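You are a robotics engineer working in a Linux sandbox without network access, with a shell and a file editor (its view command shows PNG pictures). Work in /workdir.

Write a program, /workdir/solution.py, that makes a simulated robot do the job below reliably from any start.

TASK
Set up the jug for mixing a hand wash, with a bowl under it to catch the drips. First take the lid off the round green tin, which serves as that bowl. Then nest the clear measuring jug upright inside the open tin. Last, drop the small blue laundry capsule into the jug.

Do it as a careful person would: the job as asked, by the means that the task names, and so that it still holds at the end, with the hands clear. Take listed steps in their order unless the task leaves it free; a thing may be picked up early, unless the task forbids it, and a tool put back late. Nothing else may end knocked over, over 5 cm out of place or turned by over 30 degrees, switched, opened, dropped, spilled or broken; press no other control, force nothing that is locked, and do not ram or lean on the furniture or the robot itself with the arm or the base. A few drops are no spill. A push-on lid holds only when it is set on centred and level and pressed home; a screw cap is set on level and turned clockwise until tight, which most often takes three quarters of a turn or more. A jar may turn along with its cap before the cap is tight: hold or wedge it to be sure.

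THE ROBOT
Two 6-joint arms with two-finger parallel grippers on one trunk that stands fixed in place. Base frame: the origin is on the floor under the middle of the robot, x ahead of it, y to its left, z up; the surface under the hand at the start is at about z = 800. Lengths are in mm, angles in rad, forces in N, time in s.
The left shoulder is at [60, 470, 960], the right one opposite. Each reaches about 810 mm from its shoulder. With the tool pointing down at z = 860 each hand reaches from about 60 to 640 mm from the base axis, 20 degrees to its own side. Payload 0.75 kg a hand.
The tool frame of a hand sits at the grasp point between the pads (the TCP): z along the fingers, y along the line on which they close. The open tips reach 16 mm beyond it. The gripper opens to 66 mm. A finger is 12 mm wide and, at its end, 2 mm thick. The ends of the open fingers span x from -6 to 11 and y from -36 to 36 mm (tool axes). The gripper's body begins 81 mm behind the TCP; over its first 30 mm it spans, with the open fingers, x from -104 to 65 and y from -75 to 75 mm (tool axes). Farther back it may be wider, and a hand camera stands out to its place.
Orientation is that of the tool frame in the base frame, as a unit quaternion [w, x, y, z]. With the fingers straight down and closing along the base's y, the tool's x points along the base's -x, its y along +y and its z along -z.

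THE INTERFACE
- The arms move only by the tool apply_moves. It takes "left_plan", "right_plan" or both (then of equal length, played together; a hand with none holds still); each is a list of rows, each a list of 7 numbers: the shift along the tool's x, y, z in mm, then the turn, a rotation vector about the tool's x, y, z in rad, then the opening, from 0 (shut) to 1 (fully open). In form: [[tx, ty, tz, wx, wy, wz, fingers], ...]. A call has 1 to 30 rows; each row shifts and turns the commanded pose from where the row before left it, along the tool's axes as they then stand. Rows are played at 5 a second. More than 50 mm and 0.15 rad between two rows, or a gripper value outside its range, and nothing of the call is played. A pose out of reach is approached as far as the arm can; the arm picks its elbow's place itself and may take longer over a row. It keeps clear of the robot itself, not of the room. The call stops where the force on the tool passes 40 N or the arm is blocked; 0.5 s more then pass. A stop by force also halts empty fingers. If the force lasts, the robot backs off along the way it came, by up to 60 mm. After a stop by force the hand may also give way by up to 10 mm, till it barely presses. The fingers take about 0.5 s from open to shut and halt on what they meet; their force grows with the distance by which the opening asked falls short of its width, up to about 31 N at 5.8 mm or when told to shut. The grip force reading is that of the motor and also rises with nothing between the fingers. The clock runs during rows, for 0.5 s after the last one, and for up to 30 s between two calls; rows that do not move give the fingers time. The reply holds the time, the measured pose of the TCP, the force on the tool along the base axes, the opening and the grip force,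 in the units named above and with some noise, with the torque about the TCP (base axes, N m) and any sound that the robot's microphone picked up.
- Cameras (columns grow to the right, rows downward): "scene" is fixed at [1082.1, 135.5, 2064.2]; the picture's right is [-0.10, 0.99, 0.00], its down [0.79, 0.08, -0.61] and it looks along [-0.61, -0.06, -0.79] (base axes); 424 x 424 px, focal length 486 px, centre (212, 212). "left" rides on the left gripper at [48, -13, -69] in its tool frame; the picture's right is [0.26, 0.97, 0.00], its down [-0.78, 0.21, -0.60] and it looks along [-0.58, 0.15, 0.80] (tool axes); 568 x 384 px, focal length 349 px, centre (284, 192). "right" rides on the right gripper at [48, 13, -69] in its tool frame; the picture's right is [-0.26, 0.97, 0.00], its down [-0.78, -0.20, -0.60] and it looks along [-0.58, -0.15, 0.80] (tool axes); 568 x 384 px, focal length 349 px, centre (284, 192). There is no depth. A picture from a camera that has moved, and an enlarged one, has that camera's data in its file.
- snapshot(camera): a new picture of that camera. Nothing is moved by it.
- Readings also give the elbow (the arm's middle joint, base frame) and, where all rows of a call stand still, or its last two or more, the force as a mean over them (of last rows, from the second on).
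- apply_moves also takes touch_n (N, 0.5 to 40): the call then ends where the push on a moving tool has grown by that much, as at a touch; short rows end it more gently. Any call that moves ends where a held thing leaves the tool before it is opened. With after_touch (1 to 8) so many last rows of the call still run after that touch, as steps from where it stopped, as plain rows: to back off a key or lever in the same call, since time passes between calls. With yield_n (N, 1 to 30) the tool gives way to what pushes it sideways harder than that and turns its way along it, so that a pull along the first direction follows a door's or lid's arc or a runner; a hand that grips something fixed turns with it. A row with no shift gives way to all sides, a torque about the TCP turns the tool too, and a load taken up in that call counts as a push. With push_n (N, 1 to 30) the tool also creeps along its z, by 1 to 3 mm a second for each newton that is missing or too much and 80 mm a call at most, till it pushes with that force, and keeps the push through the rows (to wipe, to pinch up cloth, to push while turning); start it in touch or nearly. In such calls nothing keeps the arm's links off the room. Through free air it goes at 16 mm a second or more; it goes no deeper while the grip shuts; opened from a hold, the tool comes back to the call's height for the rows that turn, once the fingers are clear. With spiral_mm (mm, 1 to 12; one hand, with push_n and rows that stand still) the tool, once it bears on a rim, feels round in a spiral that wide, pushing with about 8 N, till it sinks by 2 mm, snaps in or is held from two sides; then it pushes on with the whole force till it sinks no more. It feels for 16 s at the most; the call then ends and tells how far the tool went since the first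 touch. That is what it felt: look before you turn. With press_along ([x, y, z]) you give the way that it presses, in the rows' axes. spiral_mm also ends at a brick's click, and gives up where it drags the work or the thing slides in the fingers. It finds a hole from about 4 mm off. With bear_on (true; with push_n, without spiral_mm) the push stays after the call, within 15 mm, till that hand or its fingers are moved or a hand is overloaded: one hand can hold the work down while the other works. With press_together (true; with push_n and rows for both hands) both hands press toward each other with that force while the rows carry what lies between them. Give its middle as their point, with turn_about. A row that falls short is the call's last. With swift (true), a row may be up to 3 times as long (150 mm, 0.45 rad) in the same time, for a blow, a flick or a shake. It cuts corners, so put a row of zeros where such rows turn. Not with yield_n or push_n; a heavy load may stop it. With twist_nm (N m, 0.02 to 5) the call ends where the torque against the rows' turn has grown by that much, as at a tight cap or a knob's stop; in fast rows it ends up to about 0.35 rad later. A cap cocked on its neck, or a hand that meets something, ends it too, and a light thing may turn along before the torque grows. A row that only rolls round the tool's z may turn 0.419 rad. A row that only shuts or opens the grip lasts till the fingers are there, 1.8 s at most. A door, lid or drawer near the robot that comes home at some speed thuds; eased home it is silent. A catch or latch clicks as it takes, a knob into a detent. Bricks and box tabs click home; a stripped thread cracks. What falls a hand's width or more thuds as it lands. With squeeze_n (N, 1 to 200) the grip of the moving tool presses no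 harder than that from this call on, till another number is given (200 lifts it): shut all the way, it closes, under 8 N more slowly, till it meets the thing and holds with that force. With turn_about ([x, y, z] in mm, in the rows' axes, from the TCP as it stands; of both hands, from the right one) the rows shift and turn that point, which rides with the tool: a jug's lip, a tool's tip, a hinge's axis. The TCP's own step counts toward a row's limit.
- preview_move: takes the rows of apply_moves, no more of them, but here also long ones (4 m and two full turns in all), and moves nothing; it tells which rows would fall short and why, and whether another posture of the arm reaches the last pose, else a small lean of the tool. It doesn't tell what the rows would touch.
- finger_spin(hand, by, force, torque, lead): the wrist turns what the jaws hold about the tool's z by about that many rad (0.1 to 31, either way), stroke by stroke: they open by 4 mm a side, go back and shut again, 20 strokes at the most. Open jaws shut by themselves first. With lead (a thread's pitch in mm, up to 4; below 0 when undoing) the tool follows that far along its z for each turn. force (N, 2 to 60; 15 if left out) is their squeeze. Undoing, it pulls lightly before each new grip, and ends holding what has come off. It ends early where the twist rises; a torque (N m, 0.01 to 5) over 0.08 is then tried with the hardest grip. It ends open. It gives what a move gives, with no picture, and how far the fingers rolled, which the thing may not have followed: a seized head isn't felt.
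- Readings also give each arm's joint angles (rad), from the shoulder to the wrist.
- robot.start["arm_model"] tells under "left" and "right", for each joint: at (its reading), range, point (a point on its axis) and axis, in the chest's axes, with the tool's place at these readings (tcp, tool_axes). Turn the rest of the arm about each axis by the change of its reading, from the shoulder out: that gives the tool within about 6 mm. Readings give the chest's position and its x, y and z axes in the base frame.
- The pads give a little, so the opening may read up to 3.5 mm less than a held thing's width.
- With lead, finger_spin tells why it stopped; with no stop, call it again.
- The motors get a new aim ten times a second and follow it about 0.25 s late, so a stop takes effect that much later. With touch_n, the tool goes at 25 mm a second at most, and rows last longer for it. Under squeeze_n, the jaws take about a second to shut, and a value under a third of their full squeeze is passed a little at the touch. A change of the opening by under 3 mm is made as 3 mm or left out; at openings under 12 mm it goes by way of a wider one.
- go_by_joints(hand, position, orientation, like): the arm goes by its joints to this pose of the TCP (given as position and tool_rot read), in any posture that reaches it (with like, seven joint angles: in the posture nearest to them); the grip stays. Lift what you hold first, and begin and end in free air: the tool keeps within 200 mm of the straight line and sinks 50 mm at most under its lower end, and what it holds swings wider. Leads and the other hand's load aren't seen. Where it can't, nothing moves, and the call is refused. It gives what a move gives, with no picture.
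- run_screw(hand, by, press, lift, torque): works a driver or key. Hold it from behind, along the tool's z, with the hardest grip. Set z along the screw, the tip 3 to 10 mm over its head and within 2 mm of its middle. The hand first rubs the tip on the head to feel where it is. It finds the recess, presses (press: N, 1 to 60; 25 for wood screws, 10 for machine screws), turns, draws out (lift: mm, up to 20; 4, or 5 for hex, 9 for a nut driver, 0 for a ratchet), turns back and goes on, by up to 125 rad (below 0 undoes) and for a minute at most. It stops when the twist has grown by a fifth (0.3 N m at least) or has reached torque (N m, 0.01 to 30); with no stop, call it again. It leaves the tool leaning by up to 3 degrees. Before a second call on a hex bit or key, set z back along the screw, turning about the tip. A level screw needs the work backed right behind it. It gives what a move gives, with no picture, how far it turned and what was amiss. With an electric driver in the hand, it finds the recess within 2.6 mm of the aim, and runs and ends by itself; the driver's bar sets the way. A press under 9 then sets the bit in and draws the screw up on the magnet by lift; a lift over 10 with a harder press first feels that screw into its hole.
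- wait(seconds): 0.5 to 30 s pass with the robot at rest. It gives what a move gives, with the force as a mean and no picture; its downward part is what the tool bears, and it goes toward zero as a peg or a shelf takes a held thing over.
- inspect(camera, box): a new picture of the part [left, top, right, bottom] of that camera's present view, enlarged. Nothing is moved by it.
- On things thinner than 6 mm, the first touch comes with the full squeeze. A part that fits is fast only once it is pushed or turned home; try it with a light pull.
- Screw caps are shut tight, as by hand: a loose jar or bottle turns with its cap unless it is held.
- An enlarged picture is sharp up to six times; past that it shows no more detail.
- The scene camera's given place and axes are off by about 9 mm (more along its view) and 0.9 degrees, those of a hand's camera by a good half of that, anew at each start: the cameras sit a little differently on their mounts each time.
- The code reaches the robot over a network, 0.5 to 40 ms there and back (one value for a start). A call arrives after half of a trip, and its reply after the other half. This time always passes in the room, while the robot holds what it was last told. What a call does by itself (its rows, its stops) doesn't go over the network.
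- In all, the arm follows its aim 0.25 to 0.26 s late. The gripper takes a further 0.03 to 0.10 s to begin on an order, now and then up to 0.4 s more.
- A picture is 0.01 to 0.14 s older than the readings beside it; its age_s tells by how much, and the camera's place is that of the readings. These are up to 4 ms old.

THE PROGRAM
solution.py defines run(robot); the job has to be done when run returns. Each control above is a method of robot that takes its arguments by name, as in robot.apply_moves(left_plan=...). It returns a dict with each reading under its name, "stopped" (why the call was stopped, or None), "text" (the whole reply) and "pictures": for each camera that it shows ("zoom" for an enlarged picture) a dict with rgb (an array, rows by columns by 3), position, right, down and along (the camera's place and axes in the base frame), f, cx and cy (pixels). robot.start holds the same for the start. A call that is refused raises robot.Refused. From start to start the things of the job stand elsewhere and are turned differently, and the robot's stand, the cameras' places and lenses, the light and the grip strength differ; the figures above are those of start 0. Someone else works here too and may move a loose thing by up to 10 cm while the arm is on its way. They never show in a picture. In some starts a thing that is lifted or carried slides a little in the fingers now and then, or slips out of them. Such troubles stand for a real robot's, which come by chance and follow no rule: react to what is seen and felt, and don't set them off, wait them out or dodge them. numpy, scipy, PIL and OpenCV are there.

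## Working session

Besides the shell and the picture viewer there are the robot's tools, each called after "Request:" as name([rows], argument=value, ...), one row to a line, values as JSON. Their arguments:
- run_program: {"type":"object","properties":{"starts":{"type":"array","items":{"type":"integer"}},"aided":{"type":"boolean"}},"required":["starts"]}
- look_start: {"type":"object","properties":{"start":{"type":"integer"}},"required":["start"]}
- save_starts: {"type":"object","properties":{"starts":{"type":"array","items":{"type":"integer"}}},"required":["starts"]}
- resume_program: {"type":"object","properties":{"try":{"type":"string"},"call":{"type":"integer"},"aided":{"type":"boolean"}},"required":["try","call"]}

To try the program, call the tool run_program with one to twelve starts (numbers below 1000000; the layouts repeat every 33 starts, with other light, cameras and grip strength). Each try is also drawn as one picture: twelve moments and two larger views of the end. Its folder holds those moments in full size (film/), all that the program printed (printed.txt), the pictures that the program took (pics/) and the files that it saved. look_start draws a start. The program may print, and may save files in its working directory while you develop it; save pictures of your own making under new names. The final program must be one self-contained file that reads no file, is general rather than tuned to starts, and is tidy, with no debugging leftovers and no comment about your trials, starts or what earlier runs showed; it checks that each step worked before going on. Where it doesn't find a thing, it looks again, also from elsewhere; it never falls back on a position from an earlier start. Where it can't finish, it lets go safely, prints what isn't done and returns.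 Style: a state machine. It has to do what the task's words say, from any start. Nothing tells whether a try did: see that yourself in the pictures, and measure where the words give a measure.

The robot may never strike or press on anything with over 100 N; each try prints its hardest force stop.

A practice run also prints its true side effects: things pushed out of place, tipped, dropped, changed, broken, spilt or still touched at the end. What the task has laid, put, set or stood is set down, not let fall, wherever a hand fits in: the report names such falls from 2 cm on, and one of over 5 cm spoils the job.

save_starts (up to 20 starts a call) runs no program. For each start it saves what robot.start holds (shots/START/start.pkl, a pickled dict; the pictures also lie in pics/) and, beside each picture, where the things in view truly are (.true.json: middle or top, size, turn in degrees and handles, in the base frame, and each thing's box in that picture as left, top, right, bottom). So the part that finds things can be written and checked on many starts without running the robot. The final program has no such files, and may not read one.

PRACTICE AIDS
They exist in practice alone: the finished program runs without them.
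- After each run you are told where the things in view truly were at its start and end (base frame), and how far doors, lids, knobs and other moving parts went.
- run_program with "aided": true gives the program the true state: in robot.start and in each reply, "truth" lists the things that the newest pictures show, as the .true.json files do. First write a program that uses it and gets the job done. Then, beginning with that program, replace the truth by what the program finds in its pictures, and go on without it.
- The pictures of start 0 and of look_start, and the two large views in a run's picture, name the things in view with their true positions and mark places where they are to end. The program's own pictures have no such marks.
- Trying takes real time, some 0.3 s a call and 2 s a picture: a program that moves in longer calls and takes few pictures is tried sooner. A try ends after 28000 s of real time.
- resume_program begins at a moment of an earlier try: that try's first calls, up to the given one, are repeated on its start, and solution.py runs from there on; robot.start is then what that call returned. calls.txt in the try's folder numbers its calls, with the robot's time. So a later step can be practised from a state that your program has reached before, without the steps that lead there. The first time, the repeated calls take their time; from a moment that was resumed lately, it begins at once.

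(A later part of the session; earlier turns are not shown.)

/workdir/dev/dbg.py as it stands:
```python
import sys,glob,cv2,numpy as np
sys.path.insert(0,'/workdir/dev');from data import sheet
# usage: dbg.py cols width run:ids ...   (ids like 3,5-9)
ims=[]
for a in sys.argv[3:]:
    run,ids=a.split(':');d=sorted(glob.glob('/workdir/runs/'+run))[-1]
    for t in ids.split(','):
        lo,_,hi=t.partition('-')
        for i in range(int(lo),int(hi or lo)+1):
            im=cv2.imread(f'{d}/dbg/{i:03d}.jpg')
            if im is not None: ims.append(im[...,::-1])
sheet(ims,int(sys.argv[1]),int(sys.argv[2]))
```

```bash
cd /workdir && sed -n 1,150p runs/010_start0/out.txt | cut -c1-170
```

```text
0 STATE PREPARE t=0
1   fly r [ 280.1 -499.9 1150.1] miss [-1.1  0.1 -0.6] q [-0.1 -0.2  1.5  0.   1.9 -0.1]
2   grip 66.0 65.9 [ 300.2  469.8 1158.2]
3   fly l [ 436.5  500.1 1225.8] miss [ 1.2 -0.3 -4.1] q [ 0.1 -0.2  1.5 -0.1  1.   0.2]
4 calib left True [-4.6  2.6 11.4]
5   grip 66.0 65.9 [ 278.7 -501.2 1150.5]
6   fly r [ 436.6 -499.9 1225.7] miss [-0.8  4.7 -0.2] q [-0.1 -0.2  1.5  0.1  1.  -0.2]
7 calib right True [ 1.1 -6.2 -4.8]
7 STATE SURVEY t=9
8   fly l [ 280.1  500.1 1150.2] miss [0.1 1.7 2.1] q [ 0.1 -0.2  1.5  0.   1.9  0.1]
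9   fly r [ 280.1 -499.9 1150.1] miss [ 1.6  1.1 -0.6] q [-0.1 -0.2  1.5 -0.   1.9 -0.1]
11   fly r [ 356.9 -338.  1046. ] miss [-0.7  2.9 -2.7] q [ 0.4  0.4  1.3  0.1  1.9 -0.1]
12  #1 locate lid46 ok 0.90/0.88 [ 379.8 -350.3  844.7] tilt 3.0 yaw 0 err [ 9.8 -6.3 -1.3] 0.5s
12  #2 locate lid0 NONE 0.5s
13   fly r [ 321.6 -137.3 1046.1] miss [ 1.2  0.6 -1.6] q [0.8 0.7 0.8 0.2 2.  0.3]
14  #3 locate jug0 ok 0.97/0.90 [ 330.4 -131.3  795.1] tilt 0.6 yaw 136 err [ 3.5  3.6 -4.9] 1.0s
15   fly r [ 493.5  -93.7 1046.6] miss [ 0.4 -1.  -2.2] q [0.6 0.7 0.8 0.3 1.2 2.1]
16  #4 locate capsule0 ok 0.93/1.00 [483.2 -94.7 803.2] tilt 0.1 yaw 51 err [-1.8  3.3  3.2] 0.4s
16 STATE OPEN_TIN t=27
17   fly r [ 367.4 -546.2 1046.6] miss [ 1.2  0.2 -5.1] q [-0.5 -0.2  1.9  0.4  1.1  1.9]
18 PLAN put_aside lid right cost 0.0 lean -0.15 az 53 goal [ 370. -540.  800.] q [ 0.5  0.4  1.8 -0.1  1.1 -0.4] offs [ 2.4  1.1 -0.9]
20   fly r [ 376.  -340.8  939. ] miss [-0.6 -0.5  0.1] q [ 0.5  0.3  1.7 -0.1  1.3 -0.4]
21   grip 56.0 56.0 [ 375.9 -341.2  939.1]
22  #5 track lid46 ok 0.86/0.55 [ 374.2 -341.6  846.8] tilt 0.3 yaw 1 err [4.2 2.4 0.8] 0.5s
23   move r [ 375.9 -339.1  920.1] miss [-1.   0.1 -0.2] F [2.7 0.5 6.8] gap 56.0 str 394
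24  #6 track lid46 ok 0.85/0.54 [ 374.1 -341.7  846.8] tilt 0.1 yaw 1 err [4.1 2.3 0.8] 0.4s
25   move r [ 376.  -338.9  890.1] miss [-0.4  0.4  1. ] F [3.1 1.  6.8] gap 56.0 str 385
26  #7 track lid46 ok 0.84/0.51 [ 373.7 -341.3  847. ] tilt 0.2 yaw 1 err [3.7 2.7 1. ] 0.4s
27   move r [ 375.6 -338.6  882.3] miss [-0.3 -0.1  0.8] F [2.9 0.6 7.4] gap 56.0 str 381
28  #8 track lid46 ok 0.82/0.46 [ 373.7 -341.2  847.3] tilt 0.1 yaw 1 err [3.7 2.8 1.3] 0.4s
29   grip 0.0 19.8 [ 375.1 -338.8  882.5]
30   !! ['heard: pop']
30   move r [ 375.1 -338.8  900.5] miss [-1.4 -0.4 -1.5] F [ -0.2  -1.2 -12.3] gap 19.8 str 385
31  #9 track_held lid0 ok 0.80/0.30 [ 372.9 -342.2  863.6] tilt 0.2 yaw 1 err [3.9 2.8 1.6] 0.6s
32   move r [ 376.  -337.6  913.5] miss [-1.7 -0.7 -2.2] F [ -0.2  -1.2 -11.1] gap 19.8 str 391
33   move r [ 372.4 -536.4  913.5] miss [-1.1  2.6 -0.9] F [-13.1   2.9  -0.4] gap 19.8 str 358
34  #10 track_held lid0 ok 0.84/0.30 [ 371.  -536.7  877.3] tilt 0.4 yaw 1 err [3.  0.3 3.3] 0.6s
35   move r [ 372.5 -536.4  844.5] miss [-2.5 -0.7 -1.6] F [2.5 0.  6.8] gap 19.8 str 336
36   push -3.0 [ 369.7 -537.   839.5] F [ 3.4 -0.5  6.8]
37   push -3.0 [ 370.2 -537.3  837.5] F [3.2 0.3 8.2]
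38   push -3.0 [ 370.4 -537.5  837. ] F [ 3.3  2.3 16.7]
39   push -3.0 [ 371.7 -538.1  836.6] F [-0.1  3.  23.4]
40   push 4.3 [ 371.7 -538.1  836.6] F [-3.3  2.7 15.5]
41   grip 46.0 45.8 [ 371.1 -538.5  835.6]
43   grip 66.0 65.9 [ 370.9 -538.3  895.3]
43 STATE SURVEY t=65
44   fly r [ 370.  -533.3 1046.6] miss [-0.3 -0.7  0.6] q [ 0.   0.3  1.4 -0.4  1.8 -1. ]
45  #11 locate lid46 NONE 0.6s
45  #12 locate lid0 ok 0.92/1.00 [ 367.7 -539.4  803.4] tilt 1.1 yaw 0 err [2.7 1.6 3.4] 0.6s
46   fly r [ 370.5 -338.1 1046.6] miss [-1.2 -0.5 -0.1] q [ 0.6  0.3  1.3 -0.4  1.9 -1. ]
47  #13 locate tin0 ok 0.78/0.95 [ 373.  -339.6  797. ] tilt 0.3 yaw -0 err [ 3.   5.4 -3. ] 1.3s
48   fly r [ 307.  -146.9 1045.3] miss [ 0.7 -1.4 -0.3] q [ 1.1  0.5  1.1 -0.5  1.8 -1. ]
49  #14 locate jug0 ok 0.96/0.89 [ 327.4 -126.2  800.6] tilt 0.4 yaw 136 err [0.5 8.7 0.6] 1.1s
50   fly r [ 477.5  -98.2 1046.6] miss [ 1.6 -4.4 -0.4] q [ 0.9  0.7  0.7 -0.5  1.4 -2.2]
51  #15 locate capsule0 ok 0.93/1.00 [482.2 -88.6 807. ] tilt 0.0 yaw 51 err [-2.8  9.4  7. ] 0.5s
51 STATE NEST_JUG t=79
51 PLAN nest jug right cost 0.0 lean -0.20 az 91 goal [ 373.4 -339.5  804. ] q [ 1.1  0.3  1.7 -0.3  1.1 -1.3] offs [ 2.5  1.2 -0.3]
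52   fly r [ 288.3 -167.5  993.3] miss [ 0.2 -0.7  1.4] q [ 1.1  0.2  1.6 -0.3  1.3 -1.3]
53   grip 44.0 43.8 [ 287.4 -168.2  994.8]
54  #16 track jug0 ok 0.86/0.69 [ 327.5 -126.7  801.8] tilt 0.3 yaw 136 err [0.6 8.2 1.8] 0.5s
55   move r [ 288.9 -169.1  972.4] miss [-0.3 -0.8 -0.1] F [-0.4  2.6  7.4] gap 43.8 str 416
56  #17 track jug0 ok 0.80/0.61 [ 327.9 -126.   801.2] tilt 0.1 yaw 136 err [1.  8.9 1.2] 0.5s
57   move r [ 288.7 -168.8  941.6] miss [ 0.5 -1.3 -0.4] F [1.3 2.8 6.6] gap 43.8 str 403
58  #18 track jug0 ok 0.76/0.47 [ 327.5 -127.5  803.1] tilt 0.7 yaw 138 err [0.6 7.4 3.1] 0.4s
59   move r [ 290.7 -170.7  936.1] miss [-1.  -0.4 -0.1] F [-0.1  2.3  7.4] gap 43.8 str 401
60  #19 track jug0 ok 0.67/0.51 [ 327.6 -127.7  803.2] tilt 0.6 yaw 165 err [0.7 7.2 3.2] 0.4s
61   move r [ 315.1 -183.6  936. ] miss [-1.9 -0.6 -2.3] F [ 9.6 14.6  0.2] gap 43.8 str 388
62  #20 track jug0 ok 0.74/0.44 [ 327.3 -127.9  802.4] tilt 0.5 yaw 148 err [0.4 7.  2.4] 0.4s
63   move r [ 297.4 -176.9  935.2] miss [ 0.7 -1.8 -0.6] F [ -6.  -12.   -2.9] gap 43.8 str 391
64  #21 track jug0 ok 0.74/0.45 [ 327.1 -124.5  801. ] tilt 0.5 yaw 144 err [ 0.2 10.4  1. ] 0.5s
65   grip 0.0 3.5 [ 298.2 -178.2  935. ]
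66   move r [ 298.2 -178.2  953. ] miss [-2.5 -2.9 -3.8] F [  0.9  -1.1 -11.8] gap 3.5 str 397
67  #22 track_held jug0 ok 0.79/0.27 [ 322.2 -134.9  819.2] tilt 2.5 yaw 148 err [-1.7  4.  10.2] 1.0s
68   move r [ 294.7 -170.7 1005.9] miss [-1.7 -3.2 -3.8] F [  1.4  -0.5 -11.4] gap 3.5 str 427
69   move r [ 338.2 -383.3 1005.9] miss [-2.4  0.6 -2.6] F [13.4  6.4  3.3] gap 3.5 str 343
70  #23 track_held jug0 ok 0.80/0.29 [ 372.2 -333.4  872.2] tilt 0.7 yaw 139 err [2.  4.  5.2] 0.8s
70  #24 track tin0 ok 0.76/0.47 [ 372.6 -339.6  799.5] tilt 0.6 yaw -0 err [ 2.6  5.4 -0.5] 1.0s
71   move r [ 337.5 -384.2 1009.8] miss [ 0.3 -0.9  0.2] F [-5.1 -3.5 -9.9] gap 3.5 str 348
72  #25 track_held jug0 ok 0.78/0.30 [ 374.3 -337.5  878. ] tilt 0.3 yaw 138 err [2.1 3.9 4. ] 1.0s
72  #26 track tin0 ok 0.73/0.50 [ 372.6 -339.1  799.5] tilt 0.4 yaw -0 err [ 2.6  5.9 -0.5] 0.9s
73   move r [ 337.5 -384.1  977.3] miss [1.7 0.6 1.6] F [0.8 1.4 5.2] gap 3.5 str 328
74  #27 track_held jug0 ok 0.68/0.30 [ 376.2 -336.7  846.5] tilt 0.7 yaw 138 err [3.  3.6 4.5] 1.0s
74  #28 track tin0 ok 0.75/0.45 [ 372.6 -338.7  799.8] tilt 0.5 yaw -0 err [ 2.6  6.3 -0.2] 1.0s
75  #29 track_held jug0 ok 0.71/0.28 [ 375.4 -336.7  845.8] tilt 0.5 yaw 136 err [2.1 3.6 4.8] 1.0s
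76   move r [ 337.6 -383.6  944.9] miss [ 0.2 -0.7 -0.7] F [-0.3  1.4  6.8] gap 3.5 str 306
77   push -3.0 [ 337.6 -384.7  941.1] F [-0.3  1.7  6.6]
78   push -3.0 [ 338.  -384.6  939.8] F [ 1.   0.7 11.5]
79   push -3.0 [ 339.2 -384.4  939.6] F [-0.3  0.3 16.6]
80   push 3.2 [ 339.2 -384.5  939.6] F [-4.9 -2.4  6.4]
81   grip 34.0 34.6 [ 338.9 -383.7  939.7]
83   grip 66.0 65.9 [ 339.  -382.7 1000.1]
83 STATE SURVEY t=124
84   fly r [ 362.4 -537.5 1046.6] miss [-0.9 -1.1 -1.6] q [ 0.1 -0.1  1.9 -0.6  1.3 -1.9]
85  #30 locate lid46 NONE 0.6s
85  #31 locate lid0 ok 0.93/0.99 [ 369.3 -536.8  806.6] tilt 0.6 yaw 0 err [4.3 4.2 6.6] 0.6s
86   fly r [ 366.  -340.2 1046.6] miss [-0.9 -1.2  2.8] q [ 0.7 -0.   1.8 -0.6  1.3 -2. ]
87  #32 locate tin0 NO 0.60/0.93 [ 372.8 -336.6  799.9] tilt 0.8 yaw 0 err [ 2.8  7.4 -0.1] 1.4s
88   fly r [ 280.1 -499.9 1150.1] miss [-0.4  0.4  1.6] q [-0.1 -0.2  1.5 -0.   1.9 -0.1]
90   fly r [ 362.9 -332.2 1046. ] miss [-0.3  0.1 -1.6] q [ 0.4  0.4  1.2  0.1  1.9 -0.1]
91  #33 locate tin0 ok 0.67/0.90 [ 375.4 -343.8  793.8] tilt 0.8 yaw 0 err [ 5.4  0.2 -6.2] 1.4s
92   fly r [ 353.4 -342.6 1046. ] miss [ 1.5 -0.3  0.8] q [ 0.4  0.3  1.3  0.1  1.9 -0.1]
93  #34 locate jug0 ok 0.67/0.87 [ 377.7 -342.6  806.9] tilt 1.3 yaw 126 err [ 4.5 -1.2  2.9] 1.3s
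94   fly r [ 487.7  -92.5 1046.6] miss [ 3.6 -2.6 -2.5] q [0.6 0.8 0.6 0.4 1.5 1.8]
95  #35 locate capsule0 ok 0.93/1.00 [481.6 -95.6 801.5] tilt 0.0 yaw 50 err [-3.4  2.4  1.5] 0.5s
95 STATE DROP_CAPSULE t=148
95 PLAN drop capsule right cost 1.8 lean 0.15 az 0 goal [ 372.7 -343.1  916.3] q [ 0.7  1.   1.  -0.   1.  -0.1] offs [ 2.4  1.4 -0.3]
96   fly r [482.3 -94.8 880.8] miss [-0.7  0.1  0.8] q [ 0.7  0.9  0.9 -0.   1.2 -0.1]
97   grip 60.0 60.2 [481.5 -94.6 879.6]
98  #36 track capsule0 ok 0.86/0.91 [486.3 -93.2 798. ] tilt 0.5 yaw 50 err [ 1.3  4.8 -2. ] 0.3s
99   move r [487.1 -92.5 855.2] miss [-1.3  1.  -1.1] F [0.6 2.2 5.6] gap 60.2 str 543
100  #37 track capsule0 ok 0.83/1.00 [486.3 -93.  797.5] tilt 0.5 yaw 50 err [ 1.3  5.  -2.5] 0.2s
101   move r [487.2 -92.2 824.8] miss [-0.2  0.6 -0.4] F [4.1 4.5 5.5] gap 60.2 str 540
102  #38 track capsule0 ok 0.86/1.00 [486.  -93.  798.3] tilt 0.2 yaw 50 err [ 1.   5.  -1.7] 0.2s
103   move r [486.8 -92.3 817.5] miss [ 0.2  0.1 -1.1] F [3.7 4.4 7. ] gap 60.2 str 539
104  #39 track capsule0 ok 0.82/1.00 [486.  -92.8 797.9] tilt 0.4 yaw 50 err [ 1.   5.2 -2.1] 0.3s
105   grip 0.0 32.3 [486.3 -91.5 816.2]
106   move r [486.3 -91.5 834.2] miss [ 0.4 -0.5 -4.9] F [ 2.5  3.2 -8.7] gap 30.7 str 540
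109  #40 track jug0 ok 0.73/0.43 [ 376.8 -342.3  805. ] tilt 0.7 yaw 127 err [ 3.6 -0.9  1. ] 0.5s
110   move r [ 378.4 -340.1  968.5] miss [-0.3 -0.2  0.7] F [3.1 0.8 6.8] gap 30.7 str 396
111  #41 track jug0 ok 0.77/0.42 [ 376.4 -341.4  804.6] tilt 0.5 yaw 126 err [ 3.2 -0.1  0.6] 0.4s
112   move r [ 378.4 -339.7  933.1] miss [-1.9  0.9 -0.6] F [2.3 0.3 7.2] gap 30.7 str 379
113  #42 track jug0 NO 0.51/0.34 [ 376.3 -340.8  804.6] tilt 0.3 yaw 127 err [3.1 0.6 0.6] 0.5s
113 PRINT DROP_CAPSULE: the jug is no longer where it was
113 STATE RECOVER t=178
116  #43 track_held capsule0 NO 0.60/0.69 [494.7 -85.5 818.1] tilt 27.3 yaw 51 err [ 6.7 11.5 -5.9] 0.3s
117   move r [486.6 -92.  826.2] miss [-0.3 -0.1  0.2] F [3.9 3.7 5. ] gap 30.7 str 537
118   push -3.0 [486.5 -91.8 824.7] F [-1.2  0.2  7. ]
119   push -3.0 [487.3 -91.2 824.1] F [-1.2 -0.9  9.2]
120   push -3.0 [487.4 -91.2 824. ] F [-3.8 -2.8 10.6]
121   push 4.6 [487.3 -91.2 824. ] F [-14.  -12.6   4.7]
122   grip 50.0 49.6 [487.7 -90.8 823.9]
124   grip 66.0 65.6 [488.2 -91.8 882.3]
124 STATE SURVEY t=198
125   fly r [ 375.6 -534.3 1046.6] miss [ 1.7 -0.8 -0.1] q [-0.2  0.4  1.2  0.1  2.  -0.1]
126  #44 locate lid46 NONE 0.7s
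126  #45 locate lid0 ok 0.92/0.91 [ 364.7 -542.5  799.8] tilt 0.5 yaw 0 err [-0.3 -1.5 -0.2] 0.6s
127   fly r [ 378.7 -338.5 1046.6] miss [-0.4 -1.4 -2.5] q [ 0.4  0.5  1.1  0.   2.  -0.1]
128  #46 locate tin0 ok 0.67/0.99 [ 372.  -343.2  793.2] tilt 0.2 yaw -0 err [ 2.   0.8 -6.8] 1.4s
129   fly r [ 377.5 -334.4 1046.6] miss [ 1.7 -1.6 -0.6] q [ 0.5  0.5  1.1 -0.1  2.  -0.4]
130  #47 locate jug0 ok 0.79/0.90 [ 376.2 -339.9  802.9] tilt 0.5 yaw 127 err [ 3.   1.4 -1.1] 1.1s
131   fly r [ 480.2  -96.4 1046.6] miss [-1.   2.8 -1.9] q [ 0.9  0.8  0.7 -0.5  1.5 -2.2]
132  #48 locate capsule0 ok 0.93/1.00 [483.6 -85.8 806.4] tilt 0.0 yaw 51 err [-3.4 11.2  6.4] 0.5s
132 STATE DROP_CAPSULE t=216
132 PLAN drop capsule right cost 1.9 lean 0.15 az 0 goal [ 375.5 -339.   912.4] q [ 0.7  1.   0.9 -0.   1.1 -0.1] offs [ 2.8  1.1 -0.2]
133   fly r [484.3 -85.  885.7] miss [ 0.3 -0.8  0.5] q [ 0.7  0.9  0.8 -0.   1.2 -0.1]
134   grip 60.0 59.8 [484.4 -86.5 882.8]
135  #49 track capsule0 ok 0.91/0.72 [488.2 -91.7 798.4] tilt 0.3 yaw 50 err [ 1.2  5.3 -1.6] 0.3s
136   move r [488.9 -91.  855.6] miss [-0.4 -0.2 -1.1] F [3.7 3.2 6.4] gap 59.8 str 545
137  #50 track capsule0 ok 0.83/0.97 [487.9 -92.  797.7] tilt 0.6 yaw 50 err [ 0.9  5.  -2.3] 0.2s
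138   move r [488.8 -91.3 825. ] miss [-2.5 -2.9 -2.2] F [-0.2 -0.3  4.9] gap 59.8 str 542
```

```bash
cd /workdir && python3 dev/dbg.py 3 568 '010_start0:16,18,19,22,23,24,28,32,34,40,42,43'; grep -n -E "NO|STATE|PRINT" runs/010_start4/out.txt | grep -v NONE | head -30 | cut -c1-150
```

```text
1:0 STATE PREPARE t=0
10:8 STATE SURVEY t=14
21:18 STATE OPEN_TIN t=36
50:47 STATE SURVEY t=77
61:57 STATE NEST_JUG t=100
65:60  #16 track jug0 NO 0.18/0.68 [274.4 177.7 806.1] tilt 3.0 yaw 91 err [-56.9  78.6   6.1] 0.5s
66:60 PRINT NEST_JUG: the jug is no longer where it was
67:60 STATE RECOVER t=104
70:63 STATE SURVEY t=110
82:73 STATE NEST_JUG t=131
95:85  #26 track_held jug0 NO 0.97/0.19 [330.4 102.1 818.7] tilt 1.1 yaw 85 err [ 2.4 -2.9  5.7] 0.8s
98:88  #27 track_held jug0 NO 0.77/0.22 [319.5 -92.7 880.9] tilt 2.9 yaw 108 err [-2.6 -4.3 14.9] 0.7s
101:90  #29 track_held jug0 NO 0.72/0.21 [314.8 -90.7 875.5] tilt 3.2 yaw 109 err [-3.5 -4.4 14.5] 0.8s
104:92  #31 track_held jug0 NO 0.77/0.22 [314.5 -91.7 856. ] tilt 4.0 yaw 109 err [-2.9 -4.4 17. ] 0.8s
106:93  #33 track_held jug0 NO 0.80/0.21 [314.7 -91.8 855.2] tilt 4.0 yaw 109 err [-3.6 -4.4 17.2] 0.8s
113:100 STATE SURVEY t=168
125:110 STATE DROP_CAPSULE t=190
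142:129  #45 track jug0 NO 0.53/0.27 [ 319.9 -109.4  808.6] tilt 9.9 yaw 123 err [  0.8 -16.    4.6] 0.5s
143:129 PRINT DROP_CAPSULE: the jug is no longer where it was
144:129 STATE RECOVER t=220
154:141 STATE SURVEY t=241
160:147  #49 locate tin0 NO 0.61/1.00 [318.4 -83.2 800.1] tilt 9.8 yaw 0 err [-1.6  2.8  0.1] 1.3s
169:156 STATE DROP_CAPSULE t=275
184:173  #58 track jug0 NO 0.52/0.30 [316.4 -97.  809.2] tilt 1.2 yaw 119 err [-2.7 -3.6  5.2] 0.4s
185:173 PRINT DROP_CAPSULE: the jug is no longer where it was
186:173 STATE RECOVER t=303
194:183 STATE SURVEY t=320
206:194 STATE DROP_CAPSULE t=344
224:212 PRINT DROP_CAPSULE: the jug is no longer where it was
225:212 STATE RECOVER t=369
```

View /workdir/v/a.png

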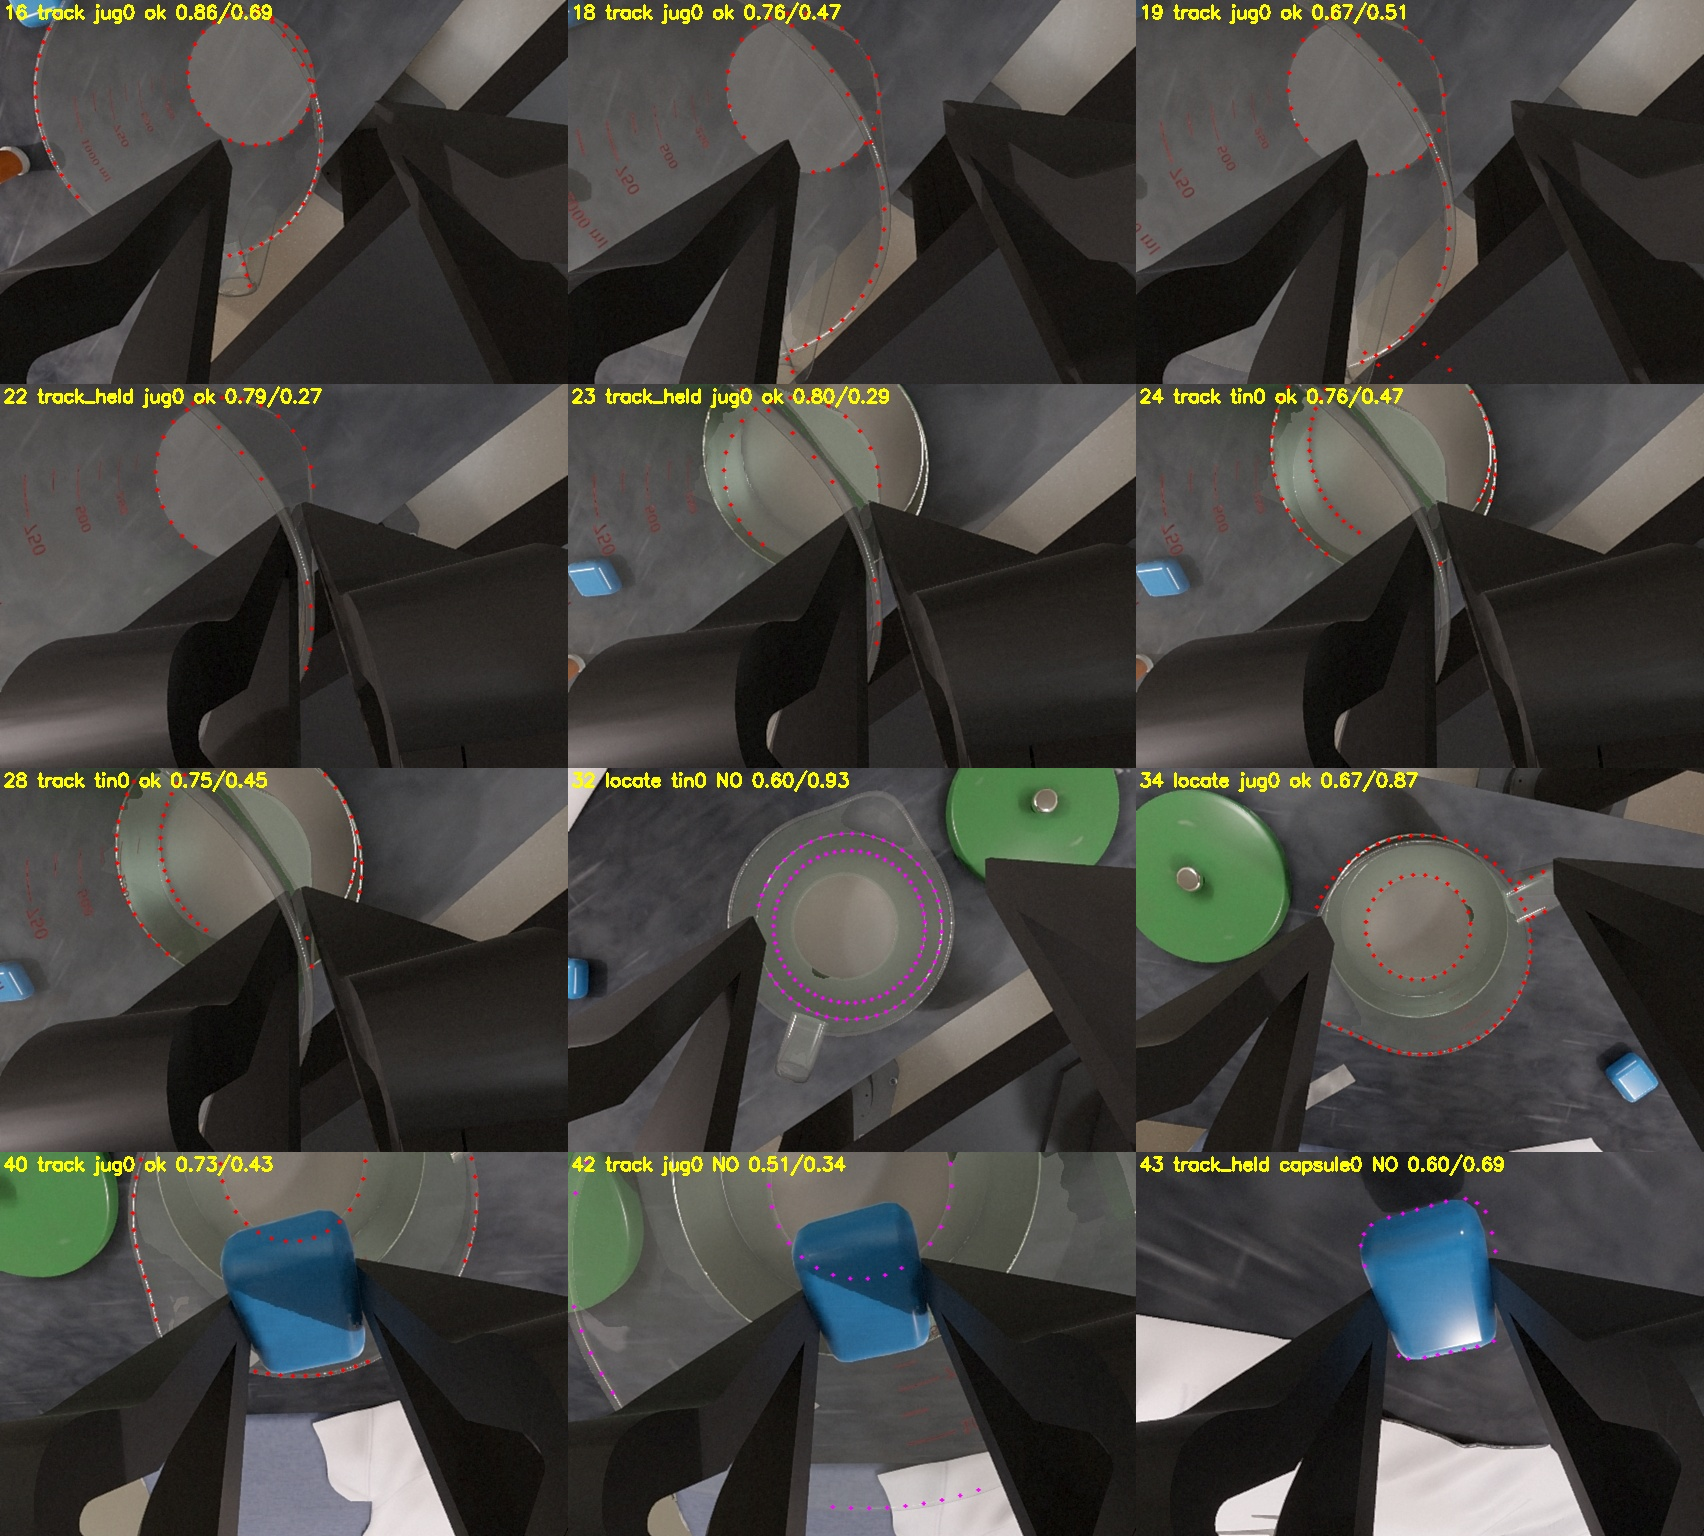

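```bash
cd /workdir && ls && wc -l src/*.py dev/*.py
```

```text
dev
dev0.py
pics
runs
shots
solution.py
src
start0
v
  123 src/00_head.py
  151 src/10_arm.py
  227 src/30_vision.py
  134 src/35_shapes.py
   96 src/37_things.py
   99 src/40_hand.py
   67 src/45_paths.py
  149 src/50_plans.py
  176 src/60_bench.py
  154 src/70_errand.py
  166 src/80_job.py
   46 dev/basic.py
   39 dev/c_finger.py
   40 dev/calib.py
   25 dev/data.py
   12 dev/dbg.py
   55 dev/env.py
   33 dev/lag.py
   26 dev/lag2.py
   13 dev/mont.py
   59 dev/t_collect.py
   63 dev/t_debug.py
   12 dev/t_plan.py
   12 dev/t_scene.py
   24 dev/t_shape.py
   21 dev/wrap.py
   13 dev/x.py
    8 dev/y.py
 2043 total
```

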